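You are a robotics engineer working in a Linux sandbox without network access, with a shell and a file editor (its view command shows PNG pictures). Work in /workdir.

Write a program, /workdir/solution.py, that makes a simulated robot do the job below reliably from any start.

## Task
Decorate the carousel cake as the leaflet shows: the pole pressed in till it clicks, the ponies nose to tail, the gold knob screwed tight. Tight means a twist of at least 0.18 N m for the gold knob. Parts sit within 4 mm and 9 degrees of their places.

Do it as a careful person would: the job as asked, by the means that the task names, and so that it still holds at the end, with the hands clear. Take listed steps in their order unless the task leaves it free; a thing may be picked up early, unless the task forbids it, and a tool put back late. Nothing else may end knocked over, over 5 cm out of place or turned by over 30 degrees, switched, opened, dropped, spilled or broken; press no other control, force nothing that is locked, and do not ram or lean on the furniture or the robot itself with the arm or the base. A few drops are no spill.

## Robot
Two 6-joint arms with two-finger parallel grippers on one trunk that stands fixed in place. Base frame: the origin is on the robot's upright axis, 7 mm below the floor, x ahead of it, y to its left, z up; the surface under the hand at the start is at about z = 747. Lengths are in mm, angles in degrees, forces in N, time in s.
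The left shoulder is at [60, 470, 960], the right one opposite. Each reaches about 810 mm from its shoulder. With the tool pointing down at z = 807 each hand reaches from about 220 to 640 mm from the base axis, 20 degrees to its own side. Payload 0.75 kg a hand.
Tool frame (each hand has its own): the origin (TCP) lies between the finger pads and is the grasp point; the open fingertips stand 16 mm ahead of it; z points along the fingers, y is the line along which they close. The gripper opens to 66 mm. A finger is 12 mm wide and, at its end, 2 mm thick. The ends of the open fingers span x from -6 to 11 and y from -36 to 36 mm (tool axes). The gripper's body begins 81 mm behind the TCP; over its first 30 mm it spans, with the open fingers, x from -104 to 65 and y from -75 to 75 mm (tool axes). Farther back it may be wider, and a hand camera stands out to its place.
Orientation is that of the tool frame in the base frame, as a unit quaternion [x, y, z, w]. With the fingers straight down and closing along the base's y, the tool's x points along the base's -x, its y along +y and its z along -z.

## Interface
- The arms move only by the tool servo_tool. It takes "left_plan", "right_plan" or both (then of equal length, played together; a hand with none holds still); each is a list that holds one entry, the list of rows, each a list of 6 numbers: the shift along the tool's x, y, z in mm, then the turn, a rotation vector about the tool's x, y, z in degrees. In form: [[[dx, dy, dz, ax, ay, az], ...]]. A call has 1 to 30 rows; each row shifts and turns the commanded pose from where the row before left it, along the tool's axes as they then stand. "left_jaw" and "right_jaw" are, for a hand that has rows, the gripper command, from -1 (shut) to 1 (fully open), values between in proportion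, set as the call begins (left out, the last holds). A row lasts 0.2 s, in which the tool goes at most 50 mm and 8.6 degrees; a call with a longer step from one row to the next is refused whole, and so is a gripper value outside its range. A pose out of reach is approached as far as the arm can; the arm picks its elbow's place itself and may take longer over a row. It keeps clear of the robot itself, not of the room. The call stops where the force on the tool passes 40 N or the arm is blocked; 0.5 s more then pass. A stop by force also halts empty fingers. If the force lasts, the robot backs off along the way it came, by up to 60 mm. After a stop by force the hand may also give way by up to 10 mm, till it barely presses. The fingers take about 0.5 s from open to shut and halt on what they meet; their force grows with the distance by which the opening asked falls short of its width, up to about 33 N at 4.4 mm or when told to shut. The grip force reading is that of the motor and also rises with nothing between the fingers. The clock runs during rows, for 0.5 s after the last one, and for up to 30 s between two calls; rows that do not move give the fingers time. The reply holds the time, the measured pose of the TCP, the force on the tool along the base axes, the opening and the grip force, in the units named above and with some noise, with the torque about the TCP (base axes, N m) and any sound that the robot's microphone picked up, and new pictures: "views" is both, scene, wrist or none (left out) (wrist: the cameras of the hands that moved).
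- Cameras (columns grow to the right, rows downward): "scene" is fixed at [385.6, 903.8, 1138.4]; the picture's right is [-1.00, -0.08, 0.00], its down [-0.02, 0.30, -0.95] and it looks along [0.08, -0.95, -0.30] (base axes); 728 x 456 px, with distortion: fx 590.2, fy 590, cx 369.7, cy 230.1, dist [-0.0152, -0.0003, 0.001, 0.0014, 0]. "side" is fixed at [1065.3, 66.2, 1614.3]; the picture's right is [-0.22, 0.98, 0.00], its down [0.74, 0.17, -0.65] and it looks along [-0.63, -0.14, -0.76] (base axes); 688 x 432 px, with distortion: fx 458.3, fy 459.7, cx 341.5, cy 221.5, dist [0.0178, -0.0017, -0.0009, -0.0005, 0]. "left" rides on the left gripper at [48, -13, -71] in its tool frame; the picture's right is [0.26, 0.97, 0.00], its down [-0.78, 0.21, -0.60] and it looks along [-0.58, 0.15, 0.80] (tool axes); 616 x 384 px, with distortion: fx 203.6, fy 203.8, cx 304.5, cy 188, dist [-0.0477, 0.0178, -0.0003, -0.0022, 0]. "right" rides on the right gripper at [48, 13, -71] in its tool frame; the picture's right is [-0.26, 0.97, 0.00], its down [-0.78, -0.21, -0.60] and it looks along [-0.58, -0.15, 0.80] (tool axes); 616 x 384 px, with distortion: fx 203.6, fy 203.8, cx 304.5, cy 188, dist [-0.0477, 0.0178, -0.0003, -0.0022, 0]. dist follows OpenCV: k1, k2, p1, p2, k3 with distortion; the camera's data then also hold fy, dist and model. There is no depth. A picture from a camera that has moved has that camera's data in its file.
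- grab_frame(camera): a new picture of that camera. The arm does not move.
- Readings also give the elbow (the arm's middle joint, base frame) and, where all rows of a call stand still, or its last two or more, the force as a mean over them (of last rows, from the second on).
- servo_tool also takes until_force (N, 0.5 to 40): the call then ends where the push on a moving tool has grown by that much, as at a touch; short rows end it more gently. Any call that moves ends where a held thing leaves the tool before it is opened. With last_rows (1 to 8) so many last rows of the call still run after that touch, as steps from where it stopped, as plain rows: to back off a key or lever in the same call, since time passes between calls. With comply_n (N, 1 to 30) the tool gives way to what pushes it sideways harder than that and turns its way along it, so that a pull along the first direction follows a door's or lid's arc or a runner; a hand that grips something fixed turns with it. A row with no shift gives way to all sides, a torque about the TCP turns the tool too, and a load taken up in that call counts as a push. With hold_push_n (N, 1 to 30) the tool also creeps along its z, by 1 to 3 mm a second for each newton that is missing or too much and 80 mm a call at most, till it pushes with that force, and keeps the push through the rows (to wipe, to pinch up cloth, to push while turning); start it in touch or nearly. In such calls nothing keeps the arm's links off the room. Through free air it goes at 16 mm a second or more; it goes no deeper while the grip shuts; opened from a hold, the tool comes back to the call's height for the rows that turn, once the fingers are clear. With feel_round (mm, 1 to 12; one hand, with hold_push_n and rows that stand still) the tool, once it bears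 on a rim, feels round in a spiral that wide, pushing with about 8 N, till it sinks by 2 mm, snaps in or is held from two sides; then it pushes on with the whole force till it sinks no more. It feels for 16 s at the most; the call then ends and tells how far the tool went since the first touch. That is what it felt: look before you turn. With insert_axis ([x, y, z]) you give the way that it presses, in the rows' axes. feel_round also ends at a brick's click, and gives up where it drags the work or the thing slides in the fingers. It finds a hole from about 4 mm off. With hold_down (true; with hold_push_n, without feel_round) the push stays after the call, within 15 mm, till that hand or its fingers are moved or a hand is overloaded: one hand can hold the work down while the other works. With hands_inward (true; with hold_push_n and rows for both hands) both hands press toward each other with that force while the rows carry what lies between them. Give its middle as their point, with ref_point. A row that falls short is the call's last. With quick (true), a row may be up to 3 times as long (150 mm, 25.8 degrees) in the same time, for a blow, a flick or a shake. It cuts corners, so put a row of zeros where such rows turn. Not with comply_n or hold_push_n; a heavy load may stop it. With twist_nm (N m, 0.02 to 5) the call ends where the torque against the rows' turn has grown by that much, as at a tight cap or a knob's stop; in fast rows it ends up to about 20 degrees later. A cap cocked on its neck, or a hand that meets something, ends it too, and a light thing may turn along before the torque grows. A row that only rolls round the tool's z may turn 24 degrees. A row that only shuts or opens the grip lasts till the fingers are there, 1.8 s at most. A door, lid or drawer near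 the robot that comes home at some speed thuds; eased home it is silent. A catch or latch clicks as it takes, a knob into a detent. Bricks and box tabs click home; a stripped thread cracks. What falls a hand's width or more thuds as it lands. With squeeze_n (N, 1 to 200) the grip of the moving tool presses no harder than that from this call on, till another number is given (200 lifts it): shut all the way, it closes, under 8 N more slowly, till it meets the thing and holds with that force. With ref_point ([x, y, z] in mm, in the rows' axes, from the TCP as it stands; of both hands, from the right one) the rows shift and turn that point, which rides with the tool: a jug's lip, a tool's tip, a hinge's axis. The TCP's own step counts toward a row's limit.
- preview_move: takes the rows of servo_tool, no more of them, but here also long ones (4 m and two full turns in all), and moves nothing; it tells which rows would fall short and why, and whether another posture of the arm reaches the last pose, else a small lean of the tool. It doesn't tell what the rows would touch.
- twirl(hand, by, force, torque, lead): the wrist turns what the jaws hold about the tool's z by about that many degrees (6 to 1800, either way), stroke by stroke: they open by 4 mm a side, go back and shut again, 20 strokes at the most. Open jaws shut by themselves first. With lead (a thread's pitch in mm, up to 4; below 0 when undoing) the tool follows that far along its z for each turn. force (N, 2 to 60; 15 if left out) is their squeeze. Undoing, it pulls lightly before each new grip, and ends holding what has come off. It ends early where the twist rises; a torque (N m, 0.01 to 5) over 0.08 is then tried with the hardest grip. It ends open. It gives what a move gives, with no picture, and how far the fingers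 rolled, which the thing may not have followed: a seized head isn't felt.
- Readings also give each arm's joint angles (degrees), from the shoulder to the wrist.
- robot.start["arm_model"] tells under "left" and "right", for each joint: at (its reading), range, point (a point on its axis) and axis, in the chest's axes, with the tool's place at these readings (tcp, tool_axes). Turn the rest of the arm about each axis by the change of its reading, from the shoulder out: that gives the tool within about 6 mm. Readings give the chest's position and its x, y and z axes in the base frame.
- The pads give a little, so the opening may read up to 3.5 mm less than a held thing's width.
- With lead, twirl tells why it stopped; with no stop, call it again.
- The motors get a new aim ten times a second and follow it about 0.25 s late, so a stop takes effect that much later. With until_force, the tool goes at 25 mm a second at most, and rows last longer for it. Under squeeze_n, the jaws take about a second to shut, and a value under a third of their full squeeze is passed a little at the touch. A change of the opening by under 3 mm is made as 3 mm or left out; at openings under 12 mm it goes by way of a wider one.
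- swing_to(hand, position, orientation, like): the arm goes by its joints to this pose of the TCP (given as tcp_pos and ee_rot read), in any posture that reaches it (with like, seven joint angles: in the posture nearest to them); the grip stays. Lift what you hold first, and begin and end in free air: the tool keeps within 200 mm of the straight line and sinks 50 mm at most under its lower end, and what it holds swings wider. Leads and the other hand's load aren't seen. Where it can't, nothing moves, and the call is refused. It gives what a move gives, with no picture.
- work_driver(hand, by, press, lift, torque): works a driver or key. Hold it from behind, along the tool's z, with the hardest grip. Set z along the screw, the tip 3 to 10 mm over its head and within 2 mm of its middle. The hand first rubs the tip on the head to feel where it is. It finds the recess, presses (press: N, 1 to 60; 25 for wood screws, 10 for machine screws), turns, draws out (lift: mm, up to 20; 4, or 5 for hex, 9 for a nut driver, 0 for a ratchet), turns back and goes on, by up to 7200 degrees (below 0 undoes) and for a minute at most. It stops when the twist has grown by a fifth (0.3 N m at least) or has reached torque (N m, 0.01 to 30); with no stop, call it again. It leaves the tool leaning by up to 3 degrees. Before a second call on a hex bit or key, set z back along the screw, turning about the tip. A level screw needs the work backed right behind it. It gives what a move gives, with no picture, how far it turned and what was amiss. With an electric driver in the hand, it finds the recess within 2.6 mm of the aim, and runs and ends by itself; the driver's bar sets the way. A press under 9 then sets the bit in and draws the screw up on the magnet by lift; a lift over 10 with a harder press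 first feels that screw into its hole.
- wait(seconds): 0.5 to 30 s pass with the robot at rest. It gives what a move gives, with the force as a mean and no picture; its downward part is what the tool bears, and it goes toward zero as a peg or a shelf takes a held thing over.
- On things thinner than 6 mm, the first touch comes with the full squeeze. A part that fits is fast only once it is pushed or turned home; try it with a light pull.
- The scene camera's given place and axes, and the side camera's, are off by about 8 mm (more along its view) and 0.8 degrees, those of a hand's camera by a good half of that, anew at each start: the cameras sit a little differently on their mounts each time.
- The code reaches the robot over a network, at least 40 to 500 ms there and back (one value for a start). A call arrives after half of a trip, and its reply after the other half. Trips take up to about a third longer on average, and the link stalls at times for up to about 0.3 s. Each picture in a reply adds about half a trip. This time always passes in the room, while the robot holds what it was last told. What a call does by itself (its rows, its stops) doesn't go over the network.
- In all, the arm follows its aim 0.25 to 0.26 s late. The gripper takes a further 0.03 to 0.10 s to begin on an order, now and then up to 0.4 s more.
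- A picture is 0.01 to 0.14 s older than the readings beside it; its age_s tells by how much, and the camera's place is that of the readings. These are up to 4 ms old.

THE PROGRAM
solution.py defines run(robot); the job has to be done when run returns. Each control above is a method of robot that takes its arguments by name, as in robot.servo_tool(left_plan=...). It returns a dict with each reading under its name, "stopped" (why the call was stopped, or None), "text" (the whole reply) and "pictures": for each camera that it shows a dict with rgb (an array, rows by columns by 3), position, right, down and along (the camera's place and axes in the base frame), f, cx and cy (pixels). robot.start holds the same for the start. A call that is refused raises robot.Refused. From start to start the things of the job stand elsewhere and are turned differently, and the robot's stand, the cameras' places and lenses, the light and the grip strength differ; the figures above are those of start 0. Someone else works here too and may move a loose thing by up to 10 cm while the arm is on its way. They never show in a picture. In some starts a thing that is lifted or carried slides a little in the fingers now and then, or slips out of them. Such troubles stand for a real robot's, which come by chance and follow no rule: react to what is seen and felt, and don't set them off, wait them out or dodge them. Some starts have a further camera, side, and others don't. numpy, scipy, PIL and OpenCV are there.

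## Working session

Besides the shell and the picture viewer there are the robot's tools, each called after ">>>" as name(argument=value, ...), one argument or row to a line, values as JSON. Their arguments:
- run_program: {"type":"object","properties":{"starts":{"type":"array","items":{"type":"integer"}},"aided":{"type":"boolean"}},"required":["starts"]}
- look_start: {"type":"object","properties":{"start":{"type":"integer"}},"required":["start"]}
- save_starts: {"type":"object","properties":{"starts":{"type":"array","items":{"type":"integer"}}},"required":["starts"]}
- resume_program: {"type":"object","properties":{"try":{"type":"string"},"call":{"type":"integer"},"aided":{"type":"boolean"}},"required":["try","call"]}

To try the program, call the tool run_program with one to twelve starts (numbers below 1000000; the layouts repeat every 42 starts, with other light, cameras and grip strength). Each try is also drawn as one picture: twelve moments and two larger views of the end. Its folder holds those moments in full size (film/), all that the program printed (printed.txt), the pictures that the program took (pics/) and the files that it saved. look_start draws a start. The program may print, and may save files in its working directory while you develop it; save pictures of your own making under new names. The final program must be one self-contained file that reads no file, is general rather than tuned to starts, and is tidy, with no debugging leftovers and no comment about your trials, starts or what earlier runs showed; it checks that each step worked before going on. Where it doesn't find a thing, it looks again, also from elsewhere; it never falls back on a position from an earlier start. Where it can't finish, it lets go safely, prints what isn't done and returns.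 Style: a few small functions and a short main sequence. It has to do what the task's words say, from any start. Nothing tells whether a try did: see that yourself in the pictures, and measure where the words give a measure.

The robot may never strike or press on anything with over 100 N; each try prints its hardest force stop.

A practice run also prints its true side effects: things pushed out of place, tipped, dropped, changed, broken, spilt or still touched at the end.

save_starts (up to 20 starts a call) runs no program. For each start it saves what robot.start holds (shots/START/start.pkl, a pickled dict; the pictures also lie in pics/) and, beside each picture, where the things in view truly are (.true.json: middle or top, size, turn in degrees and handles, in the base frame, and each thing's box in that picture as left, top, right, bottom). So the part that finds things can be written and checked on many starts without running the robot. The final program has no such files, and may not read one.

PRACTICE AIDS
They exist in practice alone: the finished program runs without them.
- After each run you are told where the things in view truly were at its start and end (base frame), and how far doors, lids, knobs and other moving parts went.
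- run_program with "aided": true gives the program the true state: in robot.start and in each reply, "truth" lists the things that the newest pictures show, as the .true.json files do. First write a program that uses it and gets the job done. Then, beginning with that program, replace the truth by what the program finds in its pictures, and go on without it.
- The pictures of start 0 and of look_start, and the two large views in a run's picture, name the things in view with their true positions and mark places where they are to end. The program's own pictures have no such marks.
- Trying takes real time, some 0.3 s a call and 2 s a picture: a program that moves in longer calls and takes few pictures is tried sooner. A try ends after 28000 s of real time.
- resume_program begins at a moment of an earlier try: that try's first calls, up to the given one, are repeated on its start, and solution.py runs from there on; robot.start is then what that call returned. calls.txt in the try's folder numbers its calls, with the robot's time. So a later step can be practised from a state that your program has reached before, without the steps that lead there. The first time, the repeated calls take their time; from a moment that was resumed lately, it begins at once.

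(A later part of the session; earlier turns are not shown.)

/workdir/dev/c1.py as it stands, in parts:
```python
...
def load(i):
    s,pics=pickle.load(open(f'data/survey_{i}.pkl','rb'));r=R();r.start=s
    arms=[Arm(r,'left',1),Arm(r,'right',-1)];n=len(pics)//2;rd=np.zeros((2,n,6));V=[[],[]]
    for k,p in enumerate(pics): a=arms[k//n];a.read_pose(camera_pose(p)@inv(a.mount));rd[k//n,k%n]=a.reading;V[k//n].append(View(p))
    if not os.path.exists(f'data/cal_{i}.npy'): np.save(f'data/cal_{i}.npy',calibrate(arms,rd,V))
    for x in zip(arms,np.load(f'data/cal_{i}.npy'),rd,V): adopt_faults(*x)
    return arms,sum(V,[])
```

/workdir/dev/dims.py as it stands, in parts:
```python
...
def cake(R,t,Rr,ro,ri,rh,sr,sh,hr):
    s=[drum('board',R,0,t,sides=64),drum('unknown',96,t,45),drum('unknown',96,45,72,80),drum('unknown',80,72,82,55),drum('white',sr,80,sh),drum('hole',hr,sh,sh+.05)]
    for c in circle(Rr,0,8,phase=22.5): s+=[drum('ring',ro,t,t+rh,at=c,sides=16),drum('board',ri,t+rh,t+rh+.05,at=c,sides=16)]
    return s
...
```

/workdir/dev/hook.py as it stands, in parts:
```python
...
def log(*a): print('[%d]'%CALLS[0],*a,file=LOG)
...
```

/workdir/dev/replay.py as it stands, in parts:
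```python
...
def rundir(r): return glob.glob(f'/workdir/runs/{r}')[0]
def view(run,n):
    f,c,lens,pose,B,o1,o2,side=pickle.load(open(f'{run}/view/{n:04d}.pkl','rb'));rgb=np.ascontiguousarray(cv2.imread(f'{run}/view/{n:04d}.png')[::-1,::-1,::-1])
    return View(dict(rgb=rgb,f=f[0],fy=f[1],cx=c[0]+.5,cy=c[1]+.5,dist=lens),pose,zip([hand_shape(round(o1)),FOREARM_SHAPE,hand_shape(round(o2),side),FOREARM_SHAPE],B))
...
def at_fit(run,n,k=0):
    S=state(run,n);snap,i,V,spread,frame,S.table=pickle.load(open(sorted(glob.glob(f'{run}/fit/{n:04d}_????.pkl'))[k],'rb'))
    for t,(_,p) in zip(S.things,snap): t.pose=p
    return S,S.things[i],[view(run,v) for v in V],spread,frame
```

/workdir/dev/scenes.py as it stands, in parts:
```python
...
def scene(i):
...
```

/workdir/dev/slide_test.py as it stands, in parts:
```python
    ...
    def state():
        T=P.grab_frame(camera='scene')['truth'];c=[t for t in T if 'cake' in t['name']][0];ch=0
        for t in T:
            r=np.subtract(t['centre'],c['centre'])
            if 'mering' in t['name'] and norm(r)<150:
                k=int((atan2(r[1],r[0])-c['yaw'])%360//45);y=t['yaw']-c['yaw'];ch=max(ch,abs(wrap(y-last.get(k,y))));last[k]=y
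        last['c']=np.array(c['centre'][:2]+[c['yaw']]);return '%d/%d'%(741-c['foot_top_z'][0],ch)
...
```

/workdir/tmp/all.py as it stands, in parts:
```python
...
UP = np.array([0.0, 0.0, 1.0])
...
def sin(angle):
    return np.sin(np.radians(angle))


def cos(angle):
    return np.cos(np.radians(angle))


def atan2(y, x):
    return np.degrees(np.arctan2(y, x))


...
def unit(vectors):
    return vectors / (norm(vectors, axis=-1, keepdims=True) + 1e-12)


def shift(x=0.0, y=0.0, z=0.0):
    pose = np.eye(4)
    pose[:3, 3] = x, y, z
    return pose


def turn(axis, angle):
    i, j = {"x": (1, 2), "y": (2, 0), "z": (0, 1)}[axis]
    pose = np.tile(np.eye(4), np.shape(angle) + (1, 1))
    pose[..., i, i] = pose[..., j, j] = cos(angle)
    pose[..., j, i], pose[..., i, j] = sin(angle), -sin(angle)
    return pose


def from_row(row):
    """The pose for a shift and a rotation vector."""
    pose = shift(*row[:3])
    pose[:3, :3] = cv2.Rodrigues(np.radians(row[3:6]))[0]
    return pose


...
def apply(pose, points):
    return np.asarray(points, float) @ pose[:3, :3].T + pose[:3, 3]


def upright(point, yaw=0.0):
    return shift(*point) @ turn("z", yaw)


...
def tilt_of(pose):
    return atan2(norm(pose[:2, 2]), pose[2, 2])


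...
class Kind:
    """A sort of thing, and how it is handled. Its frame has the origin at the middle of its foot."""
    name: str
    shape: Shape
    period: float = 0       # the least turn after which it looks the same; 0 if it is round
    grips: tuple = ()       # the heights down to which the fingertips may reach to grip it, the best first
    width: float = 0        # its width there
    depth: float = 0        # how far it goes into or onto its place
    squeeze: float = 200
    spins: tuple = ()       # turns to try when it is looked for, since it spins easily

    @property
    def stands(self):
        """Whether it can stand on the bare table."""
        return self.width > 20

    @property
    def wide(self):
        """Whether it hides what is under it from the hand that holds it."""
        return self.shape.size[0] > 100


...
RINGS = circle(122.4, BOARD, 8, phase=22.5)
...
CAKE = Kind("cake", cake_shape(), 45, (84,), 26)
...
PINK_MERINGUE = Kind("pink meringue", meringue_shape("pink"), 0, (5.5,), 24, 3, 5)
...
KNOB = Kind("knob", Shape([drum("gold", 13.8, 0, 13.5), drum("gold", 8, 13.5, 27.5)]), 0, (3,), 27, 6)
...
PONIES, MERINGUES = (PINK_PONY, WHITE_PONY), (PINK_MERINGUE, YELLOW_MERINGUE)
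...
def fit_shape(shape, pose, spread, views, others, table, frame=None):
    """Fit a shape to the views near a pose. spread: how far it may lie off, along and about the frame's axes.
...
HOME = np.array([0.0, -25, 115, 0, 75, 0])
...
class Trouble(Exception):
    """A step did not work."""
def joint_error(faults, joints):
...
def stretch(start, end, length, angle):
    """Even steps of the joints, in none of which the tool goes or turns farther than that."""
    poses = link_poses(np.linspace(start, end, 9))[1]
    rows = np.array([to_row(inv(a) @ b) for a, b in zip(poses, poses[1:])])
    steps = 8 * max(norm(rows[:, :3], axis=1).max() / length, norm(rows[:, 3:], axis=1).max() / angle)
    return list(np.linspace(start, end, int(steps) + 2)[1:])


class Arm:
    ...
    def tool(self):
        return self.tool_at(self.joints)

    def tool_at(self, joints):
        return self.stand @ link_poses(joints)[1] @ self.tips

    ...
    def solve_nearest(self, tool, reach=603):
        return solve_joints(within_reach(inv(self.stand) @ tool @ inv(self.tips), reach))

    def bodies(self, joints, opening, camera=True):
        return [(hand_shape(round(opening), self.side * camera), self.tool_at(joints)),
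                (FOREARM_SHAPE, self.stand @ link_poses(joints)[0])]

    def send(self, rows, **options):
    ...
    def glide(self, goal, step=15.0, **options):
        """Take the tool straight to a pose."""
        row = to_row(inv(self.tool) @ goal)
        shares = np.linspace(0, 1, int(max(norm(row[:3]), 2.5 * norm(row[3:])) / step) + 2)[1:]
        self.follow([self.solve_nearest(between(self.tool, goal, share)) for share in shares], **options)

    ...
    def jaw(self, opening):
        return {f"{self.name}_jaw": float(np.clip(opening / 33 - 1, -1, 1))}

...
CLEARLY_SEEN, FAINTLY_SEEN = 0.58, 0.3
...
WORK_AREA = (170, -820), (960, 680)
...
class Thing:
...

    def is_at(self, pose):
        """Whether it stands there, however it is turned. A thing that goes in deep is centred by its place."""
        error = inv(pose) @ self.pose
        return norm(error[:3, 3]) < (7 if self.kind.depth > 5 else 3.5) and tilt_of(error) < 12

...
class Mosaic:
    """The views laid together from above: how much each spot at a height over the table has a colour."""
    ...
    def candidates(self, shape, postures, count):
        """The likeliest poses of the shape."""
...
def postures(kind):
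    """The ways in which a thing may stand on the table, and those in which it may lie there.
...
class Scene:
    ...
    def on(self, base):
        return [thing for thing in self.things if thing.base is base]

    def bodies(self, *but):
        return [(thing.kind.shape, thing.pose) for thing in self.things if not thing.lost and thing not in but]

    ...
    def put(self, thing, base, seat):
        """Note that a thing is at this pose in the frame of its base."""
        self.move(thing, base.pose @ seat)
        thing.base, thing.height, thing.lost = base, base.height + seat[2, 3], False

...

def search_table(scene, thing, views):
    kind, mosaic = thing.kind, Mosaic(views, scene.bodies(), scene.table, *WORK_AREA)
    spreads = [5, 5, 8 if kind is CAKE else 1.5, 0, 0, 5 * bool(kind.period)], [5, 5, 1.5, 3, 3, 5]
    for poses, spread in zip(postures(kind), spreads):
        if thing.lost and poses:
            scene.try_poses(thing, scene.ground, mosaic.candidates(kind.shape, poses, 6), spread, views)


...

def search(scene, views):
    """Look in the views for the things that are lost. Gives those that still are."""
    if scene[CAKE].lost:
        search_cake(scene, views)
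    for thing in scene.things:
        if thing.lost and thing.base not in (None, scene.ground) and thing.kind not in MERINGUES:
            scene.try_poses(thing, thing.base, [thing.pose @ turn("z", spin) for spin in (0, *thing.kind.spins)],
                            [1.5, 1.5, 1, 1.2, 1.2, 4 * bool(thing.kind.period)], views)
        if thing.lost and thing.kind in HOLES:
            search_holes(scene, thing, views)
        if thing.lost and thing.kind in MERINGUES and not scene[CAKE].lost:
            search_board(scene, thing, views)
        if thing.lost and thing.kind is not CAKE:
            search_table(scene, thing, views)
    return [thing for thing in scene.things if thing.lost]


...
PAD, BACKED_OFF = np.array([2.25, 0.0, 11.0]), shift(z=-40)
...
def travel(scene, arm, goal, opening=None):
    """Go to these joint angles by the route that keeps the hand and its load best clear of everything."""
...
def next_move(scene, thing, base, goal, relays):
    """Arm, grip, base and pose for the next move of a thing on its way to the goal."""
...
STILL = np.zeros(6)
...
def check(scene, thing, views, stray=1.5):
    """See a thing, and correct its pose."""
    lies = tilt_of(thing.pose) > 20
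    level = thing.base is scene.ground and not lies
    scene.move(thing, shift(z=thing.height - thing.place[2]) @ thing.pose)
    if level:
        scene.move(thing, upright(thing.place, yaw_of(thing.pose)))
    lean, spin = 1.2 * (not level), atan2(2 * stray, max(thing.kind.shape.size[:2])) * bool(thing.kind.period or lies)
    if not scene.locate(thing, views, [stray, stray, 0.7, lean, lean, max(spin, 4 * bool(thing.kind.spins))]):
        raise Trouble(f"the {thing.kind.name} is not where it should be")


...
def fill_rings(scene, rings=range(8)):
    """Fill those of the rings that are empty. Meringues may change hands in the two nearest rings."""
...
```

```bash
cd /workdir && cat src/a_geo* | sed -n 1,140p; cat > tmp/route.py <<'EOF'
from dev.replay import *
import dev.lib as L
run=rundir('088_start460')
for n in (44,154):
    S=state(run,n);cake=S[CAKE]
    m=min([t for t in S.things if t.kind is PINK_MERINGUE and not t.done],key=lambda t:norm(t.place-cake.place+[200,0,0]))
    arm,grip,base,pose=next_move(S,m,cake,cake.pose@shift(*RINGS[4]),[])
    for a in S.arms: a.reading=HOME.copy()
    j=arm.solve_nearest(shift(z=35)@m.pose@grip);arm.reading=j-joint_error(arm.faults,j)
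    arm.held,arm.grip=m,inv(grip)
    def sweep(w,**k):
        print('waypoints',np.array(w).round(0))
        for s,e in zip([arm.joints]+w,w):
            for q in stretch(s,e,38,7): print((arm.tool_at(q)@arm.grip)[:3,3].round(),end=' ')
            print()
    arm.sweep=sweep;print(arm.joints)
    travel(S,arm,arm.solve_nearest(shift(z=30)@pose@grip))
print(S.spots.min(0),S.spots.max(0))
EOF
PYTHONPATH=. python tmp/route.py
```

```text
"""Decorates the carousel cake as its leaflet shows.

The arms calibrate themselves from their hand cameras, find each part by fitting its shape to the pictures,
set it in place and look whether it sits. Lengths are in mm, angles in degrees, poses are 4x4 matrices.
"""
from contextlib import contextmanager, suppress
from dataclasses import dataclass
from functools import cached_property, lru_cache
from itertools import combinations

import cv2
import numpy as np
from numpy.linalg import inv, norm
from scipy import ndimage
from scipy.spatial import KDTree
from scipy.spatial.transform import Rotation

# ---------------------------------------------------------------- poses and kinematics

UP = np.array([0.0, 0.0, 1.0])
UPPER_ARM, ELBOW_OFFSET, FOREARM, HAND = 300.0, 59.5, 300.0, 199.8
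JOINT_LOW = np.array([-120, -60, 26, -150, 12, -166])
JOINT_HIGH = np.array([120, 66, 168, 150, 120, 166])


def sin(angle):
    return np.sin(np.radians(angle))


def cos(angle):
    return np.cos(np.radians(angle))


def atan2(y, x):
    return np.degrees(np.arctan2(y, x))


def wrap(angle, period=360):
    return (angle + period / 2) % period - period / 2


def unit(vectors):
    return vectors / (norm(vectors, axis=-1, keepdims=True) + 1e-12)


def shift(x=0.0, y=0.0, z=0.0):
    pose = np.eye(4)
    pose[:3, 3] = x, y, z
    return pose


def turn(axis, angle):
    i, j = {"x": (1, 2), "y": (2, 0), "z": (0, 1)}[axis]
    pose = np.tile(np.eye(4), np.shape(angle) + (1, 1))
    pose[..., i, i] = pose[..., j, j] = cos(angle)
    pose[..., j, i], pose[..., i, j] = sin(angle), -sin(angle)
    return pose


def from_row(row):
    """The pose for a shift and a rotation vector."""
    pose = shift(*row[:3])
    pose[:3, :3] = cv2.Rodrigues(np.radians(row[3:6]))[0]
    return pose


def to_row(pose):
    return np.r_[pose[:3, 3], Rotation.from_matrix(pose[:3, :3]).as_rotvec(degrees=True)]


def apply(pose, points):
    return np.asarray(points, float) @ pose[:3, :3].T + pose[:3, 3]


def upright(point, yaw=0.0):
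    return shift(*point) @ turn("z", yaw)


def yaw_of(pose):
    return atan2(pose[1, 0], pose[0, 0])


def tilt_of(pose):
    return atan2(norm(pose[:2, 2]), pose[2, 2])


def between(start, end, share):
    return start @ from_row(to_row(inv(start) @ end) * share)


def camera_pose(picture):
    pose = shift(*picture["position"])
    pose[:3, :3] = Rotation.from_matrix(np.c_[picture["right"], picture["down"], picture["along"]]).as_matrix()
    return pose


def pointing(azimuth, lean, roll=0.0):
    """The tool pointing down, its fingers leaning toward the azimuth."""
    return turn("z", azimuth) @ turn("y", 180 - np.asarray(lean)) @ turn("z", roll)


def link_poses(joints):
    """The poses of the forearm (at the elbow) and of the tool, seen from the shoulder."""
    q = np.moveaxis(np.asarray(joints, float), -1, 0)
    elbow = turn("z", q[0]) @ turn("y", q[1]) @ shift(ELBOW_OFFSET, 0, UPPER_ARM) @ turn("y", q[2]) @ turn("z", q[3])
    return elbow, elbow @ shift(z=FOREARM) @ turn("y", q[4]) @ turn("z", q[5]) @ shift(z=HAND)


def solve_joints(tools):
    """The joint angles for one or many tool poses; NaN where they are out of reach."""
    wrist = tools[..., :3, 3] - HAND * tools[..., :3, 2]
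    upper, offset = np.hypot(UPPER_ARM, ELBOW_OFFSET), atan2(ELBOW_OFFSET, UPPER_ARM)
    stretch = ((wrist ** 2).sum(-1) - upper ** 2 - FOREARM ** 2) / (2 * upper * FOREARM)
    bend = np.degrees(np.arccos(np.where(abs(stretch) <= 1, stretch, np.nan)))
    waist = atan2(wrist[..., 1], wrist[..., 0])
    lift = (atan2(norm(wrist[..., :2], axis=-1), wrist[..., 2]) - offset
            - atan2(FOREARM * sin(bend), upper + FOREARM * stretch))
    rest = np.swapaxes(turn("z", waist) @ turn("y", lift + bend + offset), -1, -2) @ tools
    return np.stack([waist, lift, bend + offset, atan2(rest[..., 1, 2], rest[..., 0, 2]),
                     atan2(norm(rest[..., :2, 2], axis=-1), rest[..., 2, 2]),
                     atan2(rest[..., 2, 1], -rest[..., 2, 0])], -1)


def joint_margin(joints):
    return np.nan_to_num(np.minimum(joints - JOINT_LOW, JOINT_HIGH - joints).min(-1), nan=-99)


def within_reach(tool, reach):
    """The pose, drawn level toward the shoulder as far as the wrist needs to lie within that distance."""
    wrist = tool[:3, 3] - HAND * tool[:3, 2]
    excess = norm(wrist[:2]) - np.sqrt(max(reach ** 2 - wrist[2] ** 2, 0))
    return shift(*-max(excess, 0) * unit(wrist[:2])) @ toolTraceback (most recent call last):
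  File "/workdir/tmp/route.py", line 1, in <module>
    from dev.replay import *
  File "/workdir/dev/replay.py", line 2, in <module>
    from dev.lib import *
  File "/workdir/dev/lib.py", line 2, in <module>
    exec(compile(''.join(open(f).read() for f in sorted(glob.glob('/workdir/src/*.py'))),'/workdir/tmp/all.py','exec'))
    ~~~~^^^^^^^^^^^^^^^^^^^^^^^^^^^^^^^^^^^^^^^^^^^^^^^^^^^^^^^^^^^^^^^^^^^^^^^^^^^^^^^^^^^^^^^^^^^^^^^^^^^^^^^^^^^^^^^
  File "/workdir/tmp/all.py", line 11, in <module>
    import cv2
ModuleNotFoundError: No module named 'cv2'
```

```bash
cd /workdir && echo $PYTHONPATH; PYTHONPATH=$PYTHONPATH:. python tmp/route.py
```

```text
[  46.88   38.42   90.01   26.79   68.15 -131.89]
waypoints [[  47.   31.   88.   25.   77. -127.]
 [  58.   22.  103.  -34.   43.   78.]
 [  58.   30.  105.  -41.   36.   87.]]
[ 288. -106.  809.] [ 288. -107.  844.] 
[ 291. -111.  841.] [ 294. -116.  838.] [ 297. -120.  835.] [ 300. -124.  832.] [ 304. -127.  830.] [ 307. -131.  829.] [ 310. -134.  827.] [ 314. -136.  826.] [ 317. -139.  825.] [ 321. -141.  824.] [ 324. -143.  824.] [ 328. -144.  824.] [ 331. -145.  824.] [ 335. -146.  824.] [ 338. -146.  824.] [ 342. -146.  825.] [ 345. -145.  826.] [ 348. -144.  827.] [ 351. -143.  828.] [ 354. -141.  829.] [ 357. -139.  830.] [ 360. -137.  832.] [ 363. -134.  833.] [ 365. -131.  835.] [ 368. -128.  837.] [ 370. -124.  839.] [ 372. -120.  842.] [ 374. -116.  844.] 
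[ 375. -115.  812.] [ 374. -116.  779.] 
[  31.07   29.67  103.73   23.66   57.12 -126.21]
waypoints [[  31.   22.  101.   22.   67. -122.]
 [  55.   22.  100.  -21.   44.   58.]
 [  55.   30.  103.  -25.   35.   64.]]
[ 362. -212.  811.] [ 361. -213.  844.] 
[ 362. -213.  842.] [ 362. -212.  839.] [ 363. -211.  838.] [ 364. -209.  836.] [ 365. -207.  835.] [ 366. -205.  834.] [ 367. -202.  833.] [ 368. -199.  832.] [ 369. -195.  832.] [ 370. -191.  832.] [ 371. -187.  832.] [ 372. -182.  832.] [ 373. -176.  833.] [ 374. -170.  834.] [ 374. -164.  835.] [ 375. -157.  836.] [ 375. -149.  837.] [ 375. -142.  838.] [ 375. -133.  840.] [ 374. -125.  842.] [ 374. -116.  844.] 
[ 375. -115.  812.] [ 374. -116.  779.] 
[ 218.   -688.    737.24] [926.   512.   737.24]
```

```bash
cd /workdir && cat > tmp/ly.py <<'EOF'
from dev.replay import *
run=rundir('088_start460')
for n,close in ((101,103),(154,156)):
    S,t,V,_,_=at_fit(run,n)
    S=state(run,n);cake=S[CAKE]
    m=min([t for t in S.things if t.kind is PINK_MERINGUE and not t.done],key=lambda t:norm(t.place-cake.place+[200,0,0]))
    print(m.place);m.lost=True
    kind, mosaic = m.kind, Mosaic(V, S.bodies(), S.table, *WORK_AREA)
    spreads = [5, 5, 1.5, 0, 0, 0], [5, 5, 1.5, 3, 3, 5]
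    for poses,spread in zip(postures(kind),spreads):
        t0=time.time()
        for p in list(mosaic.candidates(kind.shape,poses,2)):
            q,s=fit_shape(kind.shape,p,spread,V,S.bodies(m),S.table)
            q2,s2=fit_shape(kind.shape,q,[2,2,.7,1.2*(tilt_of(q)>20),1.2*(tilt_of(q)>20),9*(tilt_of(q)>20)],[view(run,close)],S.bodies(m),S.table)
            print(len(poses),p[:3,3],p[:3,2],'->',q[:3,3],q[:3,2],'%.2f'%s,'close',q2[:3,3],q2[:3,2],'%.2f'%s2)
        print(time.time()-t0)
    # brute force lying
    for yaw in range(0,360,30):
        p=upright(m.place*[1,1,0]+[0,0,S.table+12],yaw)@turn('x',90)@shift(z=-12)
        q,s=fit_shape(kind.shape,p,[3,3,1.5,3,3,10],V,S.bodies(m),S.table)
        print(yaw,q[:3,3],q[:3,2],'%.2f'%s)
EOF
python tmp/ly.py
```

```text
[ 358.4  -215.67  741.96]
1 [ 358.   -216.    737.24] [0. 0. 1.] -> [ 358.95 -215.83  741.65] [-0. -0.  1.] 0.65 close [ 353.55 -218.89  741.6 ] [-0.  0.  1.] 0.33
1 [ 346.   -200.    737.24] [0. 0. 1.] -> [ 358.4  -215.67  741.96] [ 0. -0.  1.] 0.66 close [ 353.2  -218.88  742.07] [ 0. -0.  1.] 0.35
1.2187962532043457
22 [ 366.   -220.    749.17] [-0.92  0.38  0.  ] -> [ 367.54 -219.19  749.86] [-0.94  0.34  0.02] 0.92 close [ 361.21 -222.03  749.11] [-0.92  0.39  0.03] 0.77
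22 [ 346.   -216.    749.17] [0.99 0.16 0.  ] -> [ 347.37 -218.52  749.76] [0.95 0.3  0.02] 0.58 close [ 345.08 -217.52  749.18] [ 0.99 -0.15  0.01] 0.56
0.574688196182251
0 [ 359.   -206.95  750.94] [-0.06 -1.    0.04] 0.58
30 [ 352.04 -206.69  751.11] [ 0.49 -0.87  0.  ] 0.52
60 [ 351.19 -210.48  750.62] [ 0.8  -0.6  -0.04] 0.61
90 [ 347.54 -218.42  749.79] [0.95 0.3  0.02] 0.57
120 [ 347.14 -219.36  749.96] [ 0.92  0.38 -0.01] 0.55
150 [ 353.84 -223.88  749.61] [0.54 0.84 0.06] 0.60
180 [ 355.74 -224.43  750.08] [ 0.38  0.93 -0.02] 0.65
210 [ 367.57 -219.47  750.22] [-0.93  0.36 -0.02] 0.91
240 [ 367.55 -219.2   749.88] [-0.94  0.34  0.02] 0.92
270 [ 367.56 -219.    749.84] [-0.94  0.33  0.02] 0.92
300 [ 367.85 -217.05  750.04] [-0.99  0.15  0.03] 0.80
330 [ 361.79 -207.89  749.85] [-0.32 -0.94  0.07] 0.49
[ 360.74 -213.58  742.6 ]
1 [ 358.   -212.    737.24] [0. 0. 1.] -> [ 361.46 -213.56  741.58] [-0. -0.  1.] 0.64 close [ 358.24 -218.12  741.18] [-0. -0.  1.] 0.34
1 [ 346.   -196.    737.24] [0. 0. 1.] -> [ 360.57 -212.94  741.47] [ 0. -0.  1.] 0.60 close [ 358.17 -217.89  740.98] [ 0. -0.  1.] 0.37
1.0922770500183105
22 [ 370.   -220.    749.17] [-0.78  0.63  0.  ] -> [ 369.69 -217.67  750.07] [-0.91  0.42  0.01] 0.88 close [ 365.66 -222.92  749.32] [-0.92  0.4  -0.01] 0.86
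22 [ 350.   -220.    749.17] [0.74 0.67 0.  ] -> [ 353.51 -219.81  750.15] [0.73 0.68 0.08] 0.58 close [ 349.09 -226.14  749.83] [0.9  0.43 0.07] 0.46
0.5671858787536621
0 [ 362.32 -204.67  751.32] [-0.14 -0.99 -0.02] 0.52
30 [ 354.72 -203.49  750.78] [ 0.45 -0.89  0.04] 0.51
60 [ 354.14 -208.53  750.86] [ 0.81 -0.59 -0.03] 0.59
90 [ 349.86 -215.4   750.03] [0.97 0.25 0.03] 0.59
120 [ 349.91 -216.35  750.38] [0.94 0.34 0.04] 0.61
150 [ 355.99 -221.37  750.11] [0.55 0.83 0.03] 0.57
180 [ 357.99 -221.83  751.42] [ 0.41  0.91 -0.1 ] 0.58
210 [ 369.66 -217.65  750.04] [-0.91  0.42  0.02] 0.89
240 [ 369.8  -217.55  750.09] [-0.91  0.41  0.01] 0.88
270 [ 369.84 -217.4   750.14] [-0.92  0.4   0.01] 0.89
300 [ 370.38 -210.12  749.9 ] [-0.96 -0.27 -0.02] 0.47
330 [ 364.3  -205.61  750.45] [-0.34 -0.94 -0.  ] 0.48
```

```bash
cd /workdir && echo FOUND standing; grep -h "FOUND .* meringue" runs/08[6-8]*/log.txt | grep -v none | sed -E 's/.*meringue \[([0-9.]+).*/\1/' | sort -n | uniq -c | tr '\n' ';'; echo; echo locate 20; grep -h "locate .* meringue 20" runs/08[6-8]*/log.txt | sed -E 's/.*seen ([0-9.]+).*/\1/' | sort -n | uniq -c | tr '\n' ';'; echo; echo locate 1;  grep -h "locate .* meringue 1 " runs/08[6-8]*/log.txt | sed -E 's/.*seen ([0-9.]{3}).*/\1/' | sort -n | uniq -c | tr '\n' ';'; grep "locate pink meringue 20" runs/088_start460/log.txt | head -12
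```

```text
FOUND standing
      1 0.65;      1 0.66;      1 0.71;      1 0.74;      1 0.77;      1 0.8;      3 0.82;      2 0.83;      1 0.84;      2 0.85;      3 0.86;      2 0.87;      7 0.88;      5 0.89;     11 0.9;     18 0.91;     15 0.92;     24 0.93;     41 0.94;     46 0.95;     51 0.96;     47 0.97;     13 0.98;
locate 20
      6 0.00;      2 0.01;      1 0.63;      1 0.65;      1 0.69;      1 0.70;      1 0.72;      3 0.75;      3 0.76;      1 0.79;      2 0.80;      1 0.81;      1 0.82;      1 0.83;      4 0.84;      3 0.85;     10 0.86;     10 0.87;     10 0.88;     14 0.89;     16 0.90;     13 0.91;     33 0.92;     28 0.93;     39 0.94;     45 0.95;     59 0.96;     37 0.97;     17 0.98;
locate 1
      8 0.0;      1 0.3;      5 0.4;     34 0.5;    109 0.6;    255 0.7;    426 0.8;    231 0.9;[101]   locate pink meringue 20 seen 0.89  d [-0.49 -0.13  0.77] dtilt 0.0 at [ 403.22 -405.58  738.96] tilt 0.0 yaw -0.0
[101]   locate pink meringue 20 seen 0.88  d [ 1.78 -2.47  0.36] dtilt 0.0 at [ 375.77 -257.97  738.65] tilt 0.0 yaw 0.0
[101]   locate pink meringue 20 seen 0.91  d [-0.58  0.02  0.18] dtilt 0.0 at [ 706.16 -370.96  739.32] tilt 0.0 yaw 0.0
[154]   locate pink meringue 20 seen 0.94  d [ 0.51 -0.16  0.78] dtilt 0.0 at [ 403.74 -405.74  738.97] tilt 0.0 yaw -0.0
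[154]   locate pink meringue 20 seen 0.88  d [-0.03  0.01  0.44] dtilt 0.0 at [ 375.74 -257.96  738.72] tilt 0.0 yaw 0.0
[154]   locate pink meringue 20 seen 0.91  d [ 0.63 -0.28 -0.01] dtilt 0.0 at [ 706.79 -371.24  739.14] tilt 0.0 yaw 0.0
[154]   locate pink meringue 20 seen 0.63  d [7.54 5.3  0.64] dtilt 0.0 at [ 360.74 -213.58  742.6 ] tilt 0.0 yaw -0.0
[206]   locate pink meringue 20 seen 0.93  d [-0.12  0.1   0.6 ] dtilt 0.0 at [ 403.62 -405.64  738.79] tilt 0.0 yaw -0.0
[206]   locate pink meringue 20 seen 0.94  d [ 0.15 -0.22  0.55] dtilt 0.0 at [ 375.89 -258.18  738.84] tilt 0.0 yaw 0.0
[206]   locate pink meringue 20 seen 0.93  d [-0.03  0.25 -0.08] dtilt 0.0 at [ 706.76 -370.99  739.07] tilt 0.0 yaw 0.0
[248]   locate pink meringue 20 seen 0.96  d [-0.04 -0.24 -0.12] dtilt 0.0 at [ 403.58 -405.89  738.06] tilt 0.0 yaw -0.0
[248]   locate pink meringue 20 seen 0.95  d [-0.13  0.24  0.25] dtilt 0.0 at [ 375.76 -257.95  738.54] tilt 0.0 yaw 0.0
```

```bash
cd /workdir && cat > tmp/mg.py <<'EOF'
import glob,re,numpy as np
R=[]
for f in sorted(glob.glob('runs/08[0-8]*/log.txt')):
    cur=None
    for l in open(f):
        if 'PLAN' in l:
            cur=None
            if 'meringue' in l:
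                m=re.search(r'lean (-?\d+).*turn (-?\d+)',l);cur=dict(f=f,lean=int(m[1]),turn=int(m[2]),l=l.strip())
        elif cur is not None:
            if 'grasp opening' in l: cur['open']=float(l.split()[-1]);R.append(cur)
            elif 'open' in cur and 'slide' not in cur and re.search(r'locate \w+ meringue 1',l):
                m=re.search(r'seen ([\d.]+).* d \[(.*?)\] dtilt ([\d.]+)',l);cur['slide']=[float(x) for x in m[2].split()];cur['seen']=float(m[1]);cur['dt']=float(m[3])
            elif 'slide' in cur and 'open2' not in cur and 'glide' in l: cur['open2']=float(l.split()[-1])
o=np.array([r['open'] for r in R]);print(len(o),np.percentile(o,[0,1,5,25,50,75,95,100]))
Q=[r for r in R if 'open2' in r]
A=np.array([[abs(r['turn']),r['open'],r['open2']-r['open'],r['slide'][2],r['dt'],r['seen'],r['lean']] for r in Q])
np.set_printoptions(precision=2,suppress=True,linewidth=150)
print(np.percentile(A,[0,1,5,25,50,75,95,99,100],axis=0))
for lo in (0,45,90,135): 
    s=(A[:,0]>=lo)&(A[:,0]<lo+46);print(lo,s.sum(),A[s].mean(0))
for i in np.argsort(A[:,3])[:8]: print(Q[i]['f'],A[i])
for i in np.argsort(A[:,2])[:8]: print(Q[i]['f'],A[i])
EOF
python tmp/mg.py; ls dev; grep -n "460" -r runs/088_start460/printed.txt; python - <<'EOF'
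import pickle
print(pickle.load(open('/workdir/runs/088_start460/truth_end.pkl','rb')))
EOF
```

```text
418 [22.  22.1 22.2 22.4 22.7 22.8 23.  23.3]
[[  0.    22.    -0.6   -3.6    0.1    0.42   0.  ]
 [  0.    22.1   -0.5   -1.89   0.1    0.5    0.  ]
 [  7.75  22.2   -0.3   -1.16   0.3    0.6    0.  ]
 [ 35.75  22.4    0.    -0.68   0.8    0.72  14.  ]
 [ 82.    22.7    0.    -0.38   1.3    0.78  21.  ]
 [112.    22.8    0.    -0.1    1.8    0.83  28.  ]
 [146.    23.     0.23   0.32   2.6    0.89  42.  ]
 [165.    23.2    9.41   0.65   3.3    0.91  49.  ]
 [177.    23.3   11.9    1.42   6.1    0.93  49.  ]]
0 129 [22.12 22.64  0.43 -0.47  1.38  0.77 20.08]
45 115 [67.73 22.63 -0.   -0.34  1.3   0.76 23.01]
90 133 [108.85  22.66  -0.    -0.41   1.3    0.77  19.32]
135 58 [147.05  22.6   -0.02  -0.39   1.49   0.79  18.83]
runs/087_start434/log.txt [17.   22.3  -0.3  -3.6   2.5   0.85 21.  ]
runs/087_start434/log.txt [ 7.   22.3   0.   -3.33  6.1   0.66 21.  ]
runs/087_start434/log.txt [69.   22.6  -0.3  -2.3   2.4   0.85 42.  ]
runs/087_start434/log.txt [ 0.   22.6   0.   -1.98  3.5   0.87 14.  ]
runs/087_start434/log.txt [136.    22.    -0.2   -1.9    3.6    0.65   7.  ]
runs/086_start420/log.txt [94.   22.9  -0.3  -1.86  1.    0.72 35.  ]
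runs/087_start444/log.txt [61.   23.    0.   -1.8   2.6   0.61 14.  ]
runs/088_start452/log.txt [20.   22.4   0.   -1.8   1.3   0.72 35.  ]
runs/086_start430/log.txt [ 7.   23.   -0.6   0.29  0.9   0.72 14.  ]
runs/086_start422/log.txt [ 5.   22.8  -0.6  -0.87  1.6   0.82 28.  ]
runs/086_start434/log.txt [113.    22.6   -0.6   -0.55   1.     0.71   7.  ]
runs/087_start434/log.txt [62.   22.9  -0.6  -1.14  1.1   0.78 35.  ]
runs/086_start423/log.txt [112.    22.7   -0.5    0.21   0.5    0.89   7.  ]
runs/087_start440/log.txt [131.    22.8   -0.5   -0.14   1.     0.73  14.  ]
runs/086_start423/log.txt [ 5.   22.7  -0.5  -1.45  1.4   0.65 21.  ]
runs/086_start425/log.txt [150.    23.    -0.5   -0.5    1.5    0.85  21.  ]
__pycache__
c1.py
c2.py
c3.py
c4.py
c5.py
cal.py
cal2.py
dims.py
dims2.py
dims3.py
drift.py
drop.py
e1.py
e10.py
e11.py
e12.py
e2.py
e3.py
e4.py
e5.py
e6.py
e7.py
e8.py
e9.py
ed.py
entries.py
f1.py
fit1.py
flag1.py
flute.py
gain.py
hook.py
jsim.py
jtune.py
judge.py
kin.py
leaf.py
lib.py
lift0.py
lift1.py
observer.py
p1.py
p2.py
p3.py
p4.py
plot.py
rect.py
replay.py
rest.py
scenes.py
sfm.py
show.py
slid.py
slide_test.py
stiff.py
strokes.py
sub.py
t1.py
t2.py
t3.py
top.py
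weak.py
[]
```

```bash
cd /workdir && cat dev/drop.py; cat dev/ed.py; cat build.sh; grep -l "load_state" dev/*.py tmp/*.py | head; grep -h "FOUND.*tilt [5-9][0-9]\." runs/0*/log.txt | head -20;  grep -l "FOUND.*tilt [5-9][0-9]\." runs/0*/log.txt
```

```text
def _slot():
    for k in range(99):
        try: os.mkdir(f'/workdir/tmp/slot_{k}');return k
        except FileExistsError: pass
DROPS=eval(open('/workdir/tmp/drops.txt').read())[_slot()];print('drops',DROPS)
_TR=travel
def travel(scene,arm,goal,opening=None):
    if arm.held and arm.held.kind.name.split()[-1] in DROPS:
        DROPS.remove(arm.held.kind.name.split()[-1]);log('DROP',arm.held.kind.name)
        arm.glide(shift(*np.random.default_rng().uniform(-25,25,2),5)@arm.tool);arm.send([STILL]*3,**arm.jaw(arm.opening+14));arm.send([STILL],**arm.jaw(0));arm.command=arm.reading
        raise Trouble('the held thing left the tool')
    _TR(scene,arm,goal,opening)
def sub(p,a,b):
    import glob;p=glob.glob('/workdir/'+p)[0];s=open(p).read();assert s.count(a)==1,(p,a,s.count(a));open(p,'w').write(s.replace(a,b))
#!/bin/bash
# build.sh [extra files]: solution.py = src/*.py + extras
cd /workdir; cat $(LC_ALL=C ls src/*.py) "$@" > solution.py; python -m py_compile solution.py && wc -l solution.py
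dev/e10.py
dev/e11.py
dev/e12.py
dev/e7.py
dev/e8.py
dev/hook.py
dev/lift1.py
dev/rest.py
dev/slide_test.py
tmp/solution_035.py
[839] FOUND barrel True [0.65 0.56] [ 697.64 -192.52  761.51] tilt 90.6 yaw 88.0
[575] FOUND barrel [0.92 0.91] [ 660.84 -412.12  752.53] tilt 89.6 yaw 109.8
[609] FOUND barrel [0.95 0.51] [ 358.08 -329.16  752.95] tilt 89.7 yaw -160.1
[758] FOUND white pony [0.87 0.86] [ 537.84 -350.44  746.43] tilt 98.5 yaw -177.5
[577] FOUND white pony [0.87 0.63] [ 399.56 -665.23  737.  ] tilt 89.5 yaw -56.4
[514] FOUND pole [0.9 0.9] [448.84 168.86 749.4 ] tilt 92.3 yaw -123.4
[722] FOUND white pony [0.81 0.8 ] [ 348.15 -483.22  740.43] tilt 91.1 yaw -109.8
[957] FOUND flag [0.96 0.53] [444.33 365.08 748.65] tilt 90.9 yaw -172.1
[1182] FOUND flag [0.97 0.46] [565.84 208.92 747.65] tilt 90.0 yaw -163.0
[646] FOUND barrel [0.95 0.95] [ 674.92 -452.66  755.02] tilt 89.7 yaw 50.2
runs/033_start13/log.txt
runs/048_start59/log.txt
runs/049_start85/log.txt
runs/063_start127/log.txt
runs/063_start130/log.txt
runs/063_start131/log.txt
runs/063_start132/log.txt
runs/073_start154/log.txt
runs/084_start73/log.txt
```

```bash
cd /workdir && cat > tmp/ly2.py <<'EOF'
from dev.replay import *
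run=rundir('088_start460')
S=state(run,101);cake=S[CAKE]
m=min([t for t in S.things if t.kind is PINK_MERINGUE and not t.done],key=lambda t:norm(t.place-cake.place+[200,0,0]))
import dev.lib as L
B=L.best_moves
def bm(*a):
    r=B(*a);print('   cost %.1f'%r[0],end='');return r
L.best_moves=bm
for yaw in range(0,360,60):
    m.pose=upright([358,-216,S.table+12],yaw)@turn('x',90)@shift(z=-12)
    t0=time.time()
    try:
        arm,grip,base,pose=next_move(S,m,cake,cake.pose@shift(*RINGS[4]),[shift(*RINGS[2]),shift(*RINGS[3])])
        print(yaw,arm.name,'lean %.0f'%(180-tilt_of(grip)),base.kind.name,pose[:3,3],'%.0fs'%(time.time()-t0))
    except Trouble as e: print(yaw,e)
EOF
python tmp/ly2.py
```

```text
   cost 6.70 right lean 56 cake [ 373.41 -115.86  749.66] 2s
   cost 122.6   cost 122.660 no hand can bring the pink meringue to its place
   cost 192.6   cost 192.6120 no hand can bring the pink meringue to its place
   cost 7.0   cost 7.0180 right lean 56 cake [ 373.41 -115.86  749.66] 7s
   cost 8.4   cost 8.4240 right lean 63 cake [ 373.41 -115.86  749.66] 8s
   cost 34.9   cost 34.9300 right lean 56 cake [ 373.41 -115.86  749.66] 7s
```

```bash
cd /workdir && cp -r src tmp/src_088 && python - <<'EOF'
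from dev.ed import sub
sub('src/f_*','''def search(scene, views):
''','''def see_if_toppled(scene, thing, views):
    """A squat thing looks much the same lying as standing. Note that it lies if that fits the views clearly better."""
    shape, others = thing.kind.shape, scene.bodies(thing)
    standing = fit_shape(shape, thing.pose, [1.5, 1.5, 0.7, 0, 0, 0], views, others, scene.table)[1]
    if standing < 0.8:
        fits = [fit_shape(shape, thing.pose @ lying @ shift(*-shape.middle), [3, 3, 1.5, 3, 3, 10], views, others,
                          scene.table) for lying in postures(thing.kind)[1][::3]]
        pose, seen = max(fits, key=lambda fit: fit[1])
        if seen > max(standing, CLEARLY_SEEN) + 0.1:
            scene.put(thing, thing.base, inv(thing.base.pose) @ pose)


def search(scene, views):
''')
sub('src/f_*','''            search_table(scene, thing, views)
    return [thing''','''            search_table(scene, thing, views)
    for thing in scene.on(scene.ground) + scene.on(scene[CAKE]):
        if thing.kind in (KNOB, *MERINGUES) and not (thing.lost or thing.done or thing.lies):
            see_if_toppled(scene, thing, views)
    return [thing''')
sub('src/f_*','''    def is_at(self, pose):''','''    @property
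    def lies(self):
        return tilt_of(self.pose) > 20

    def is_at(self, pose):''')
sub('src/i_*','''    lies = tilt_of(thing.pose) > 20
    level = thing.base is scene.ground and not lies
''','''    level = thing.base is scene.ground and not thing.lies
''')
sub('src/i_*','bool(thing.kind.period or lies)','bool(thing.kind.period or thing.lies)')
EOF
grep -n "middle" src/b_shapes.py; awk 'length>121' src/*.py
cat > tmp/ly3.py <<'EOF'
from dev.replay import *
import dev.lib as L
F=L.fit_shape;SEEN=[]
def fs(*a): r=F(*a);SEEN.append(r[1]);return r
L.fit_shape=fs
for r in sys.argv[1:]:
  for run in sorted(glob.glob('/workdir/runs/'+r)):
    ns=sorted({int(l[1:].split(']')[0]) for l in open(run+'/log.txt') if 'locate leaflet 20' in l})
    for n in ns[:3]:
        _,_,V,_,_=at_fit(run,n);S=state(run,n);out=[]
        for t in S.on(S.ground)+S.on(S[CAKE]):
            if t.kind in (KNOB,*MERINGUES):
                SEEN.clear();see_if_toppled(S,t,V)
                if len(SEEN)>1: out.append('%s/%s %.2f>%.2f%s'%(t.kind.name[:3],t.base.kind.name[:1],SEEN[0],max(SEEN[1:]),' LIES' if t.lies else ''))
        print(run[-12:],n,*out,sep=' | ',flush=True)
EOF
(timeout 550 python tmp/ly3.py '088_start46*' > tmp/o1 2>&1 & timeout 550 python tmp/ly3.py '087*' > tmp/o2 2>&1; wait); cat tmp/o1 tmp/o2
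```

```text
59:            count, middle = len(low), (low.mean(0) + high.mean(0)) / 2
63:            normals *= np.sign((normals * (anchors - middle)).sum(1))[:, None]
76:        self.middle, self.size = (self.points.min(0) + self.points.max(0)) / 2, np.ptp(self.points, axis=0)
77:        self.radius = norm(self.points - self.middle, axis=1).max() + spacing
82:        near = norm(np.cross(self.middle - origin, rays), axis=1) < self.radius
94:        size = (self.radius + norm(self.middle)) // step + 4
112:        points = points[(abs(points - self.middle) < self.size / 2 + limit).all(1)].astype(np.float32)
    lean, spin = 1.2 * (not level), atan2(2 * stray, max(thing.kind.shape.size[:2])) * bool(thing.kind.period or thing.lies)
088_start460 | 101 | pin/r 0.63>0.93 LIES
088_start460 | 154 | pin/r 0.64>0.88 LIES | yel/r 0.78>0.63
088_start460 | 206 | pin/r 0.00>0.02
088_start461 | 127 | yel/c 0.71>0.80
088_start461 | 300 | yel/c 0.79>0.87 | pin/c 0.21>0.34 | pin/c 0.78>0.78
088_start461 | 454 | yel/c 0.00>0.82 LIES | yel/c 0.78>0.76 | pin/c 0.73>0.86 LIES | yel/c 0.76>0.73 | pin/c 0.76>0.71 | yel/c 0.78>0.77
088_start464 | 128 | pin/c 0.64>0.63
088_start464 | 282 | pin/c 0.78>0.67
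088_start464 | 392 | pin/c 0.75>0.61 | yel/c 0.58>0.77 LIES | yel/c 0.76>0.77 | pin/c 0.79>0.70 | yel/c 0.71>0.83 LIES
087_start424 | 90
087_start424 | 172 | yel/c 0.68>0.84 LIES
087_start424 | 324 | yel/c 0.80>0.76
087_start429 | 121 | pin/c 0.77>0.57 | yel/c 0.76>0.78
087_start429 | 275 | pin/c 0.63>0.48 | yel/c 0.69>0.78 | pin/c 0.67>0.64 | yel/c 0.65>0.78 LIES | yel/c 0.73>0.70
087_start429 | 420 | pin/c 0.00>0.84 LIES | yel/c 0.74>0.65 | pin/c 0.77>0.59 | yel/c 0.79>0.84 | yel/c 0.73>0.76 | pin/c 0.77>0.70 | yel/c 0.77>0.77
087_start434 | 130 | pin/r 0.71>0.70 | pin/r 0.66>0.63 | pin/c 0.66>0.70 | yel/c 0.73>0.69
087_start434 | 336 | pin/r 0.78>0.69 | yel/r 0.73>0.61 | pin/r 0.62>0.65 | yel/c 0.72>0.74 | pin/c 0.44>0.54 | yel/c 0.64>0.65
087_start434 | 426 | pin/r 0.66>0.66 | pin/c 0.74>0.72 | yel/c 0.56>0.72 LIES | pin/c 0.46>0.54 | yel/c 0.71>0.78
087_start436 | 130 | yel/c 0.79>0.75
087_start436 | 355 | pin/c 0.78>0.73 | yel/c 0.70>0.76 | pin/c 0.58>0.51 | yel/c 0.70>0.77
087_start436 | 441 | pin/c 0.73>0.66
087_start437 | 123 | yel/c 0.76>0.74
087_start437 | 333 | yel/c 0.75>0.79 | pin/c 0.58>0.57 | pin/c 0.00>0.30 | yel/c 0.76>0.78
087_start437 | 498 | yel/c 0.67>0.64 | pin/c 0.68>0.64 | yel/c 0.77>0.79 | pin/c 0.74>0.65 | yel/c 0.67>0.75
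087_start438 | 125 | yel/c 0.75>0.75
087_start438 | 339 | pin/c 0.00>0.50 | yel/c 0.73>0.67
087_start438 | 492 | pin/c 0.66>0.66 | yel/c 0.70>0.77 | pin/c 0.74>0.64 | yel/c 0.80>0.75 | yel/c 0.00>0.78 LIES | pin/c 0.67>0.78 LIES | yel/c 0.67>0.72
087_start440 | 131 | yel/c 0.78>0.74
087_start440 | 365 | pin/c 0.79>0.72 | pin/c 0.58>0.61 | yel/c 0.64>0.74 LIES | yel/c 0.76>0.72 | yel/c 0.52>0.71 LIES
087_start440 | 516 | pin/c 0.55>0.75 LIES | yel/c 0.66>0.81 LIES | yel/c 0.75>0.75 | pin/c 0.72>0.64 | yel/c 0.70>0.80 LIES
087_start441 | 131
087_start441 | 240 | yel/c 0.78>0.80 | pin/c 0.73>0.52
087_start441 | 351 | pin/c 0.69>0.48 | pin/c 0.60>0.62
087_start442 | 129 | pin/c 0.64>0.59 | yel/c 0.66>0.75
087_start442 | 288 | yel/c 0.74>0.78 | pin/c 0.70>0.54 | yel/c 0.68>0.85 LIES | pin/c 0.75>0.74 | pin/c 0.78>0.67
087_start442 | 433 | pin/c 0.76>0.65 | yel/c 0.75>0.76 | pin/c 0.78>0.82 | yel/c 0.79>0.78 | pin/c 0.72>0.76
087_start444 | 125 | yel/r 0.80>0.68 | pin/r 0.75>0.64 | yel/r 0.77>0.65 | yel/c 0.69>0.74
087_start444 | 366 | pin/c 0.76>0.58 | yel/c 0.77>0.79 | pin/c 0.80>0.80 | yel/c 0.78>0.77
087_start444 | 528 | pin/c 0.79>0.56 | yel/c 0.73>0.71 | pin/c 0.69>0.75 | yel/c 0.65>0.69 | pin/c 0.69>0.89 LIES | yel/c 0.72>0.65
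087_start445 | 128 | pin/c 0.75>0.59
087_start445 | 365 | pin/c 0.75>0.58 | yel/c 0.73>0.79 | yel/c 0.00>0.73 LIES
087_start445 | 511 | pin/c 0.78>0.57 | yel/c 0.64>0.83 LIES | pin/c 0.62>0.58 | yel/c 0.71>0.70 | yel/c 0.67>0.73 | pin/c 0.74>0.76 | yel/c 0.74>0.73
087_start446 | 120 | yel/c 0.70>0.69 | pin/c 0.70>0.60
087_start446 | 312 | yel/c 0.73>0.82 | yel/c 0.80>0.76 | pin/c 0.58>0.50
087_start446 | 460 | pin/c 0.72>0.83 LIES | pin/c 0.73>0.71 | yel/c 0.69>0.76 | pin/c 0.77>0.62 | yel/c 0.76>0.67
```

```bash
cd /workdir && python - <<'EOF'
from dev.ed import sub
sub('src/f_*','''    for thing in scene.on(scene.ground) + scene.on(scene[CAKE]):
        if thing.kind in (KNOB, *MERINGUES) and not (thing.lost or thing.done or thing.lies):''','''    for thing in scene.on(scene.ground):
        if thing.kind in (KNOB, *MERINGUES) and not thing.lost and not thing.lies:''')
sub('src/f_*','''            scene.put(thing, thing.base, inv(thing.base.pose) @ pose)
''','''            scene.put(thing, scene.ground, pose)
''')
sub('src/f_*','''"""A squat thing looks much the same lying as standing. Note that it lies if that fits the views clearly better."""''','''"""A squat thing looks much the same lying as standing: take it to lie if that fits the views clearly better."""''')
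sub('src/i_*','''    lean, spin = 1.2 * (not level), atan2(2 * stray, max(thing.kind.shape.size[:2])) * bool(thing.kind.period or thing.lies)
''','''    lean = 1.2 * (not level)
    spin = atan2(2 * stray, max(thing.kind.shape.size[:2])) * bool(thing.kind.period or thing.lies)
''')
EOF
cat > dev/drop2.py <<'EOF'


def _slot():
    for k in range(99):
        try: os.mkdir(f'/workdir/tmp/slot_{k}');return k
        except FileExistsError: pass
DROPS=eval(open('/workdir/tmp/drops.txt').read())[_slot()];print('drops',DROPS)
_TR=travel
def travel(scene,arm,goal,opening=None):
    if arm.held and arm.held.kind.name.split()[-1] in DROPS and tilt_of(arm.held.pose)<20 and norm((arm.held.place-scene[CAKE].place)[:2])>150:
        DROPS.remove(arm.held.kind.name.split()[-1]);log('DROP',arm.held.kind.name)
        arm.glide(shift(z=20)@arm.tool);p=apply(arm.tool,PAD);a=np.random.default_rng().uniform(0,360)
        d=unit(np.cross(arm.tool[:3,2],-UP)+.2*np.array([cos(a),sin(a),0]))
        arm.glide(from_row([*p,*50*d])@shift(*-p)@arm.tool);arm.send([STILL]*3,**arm.jaw(arm.opening+14));arm.send([STILL],**arm.jaw(0));arm.command=arm.reading
        raise Trouble('the held thing left the tool')
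    _TR(scene,arm,goal,opening)
def set_meringues(scene):
    fill_rings(scene,(4,5,3,2))
def set_pole(scene): raise Trouble('enough')
EOF
rm -rf tmp/slot_*; echo "[['meringue']*3]*20" > tmp/drops.txt; ./build.sh dev/hook.py dev/drop2.py
```

```text
1953 solution.py
```

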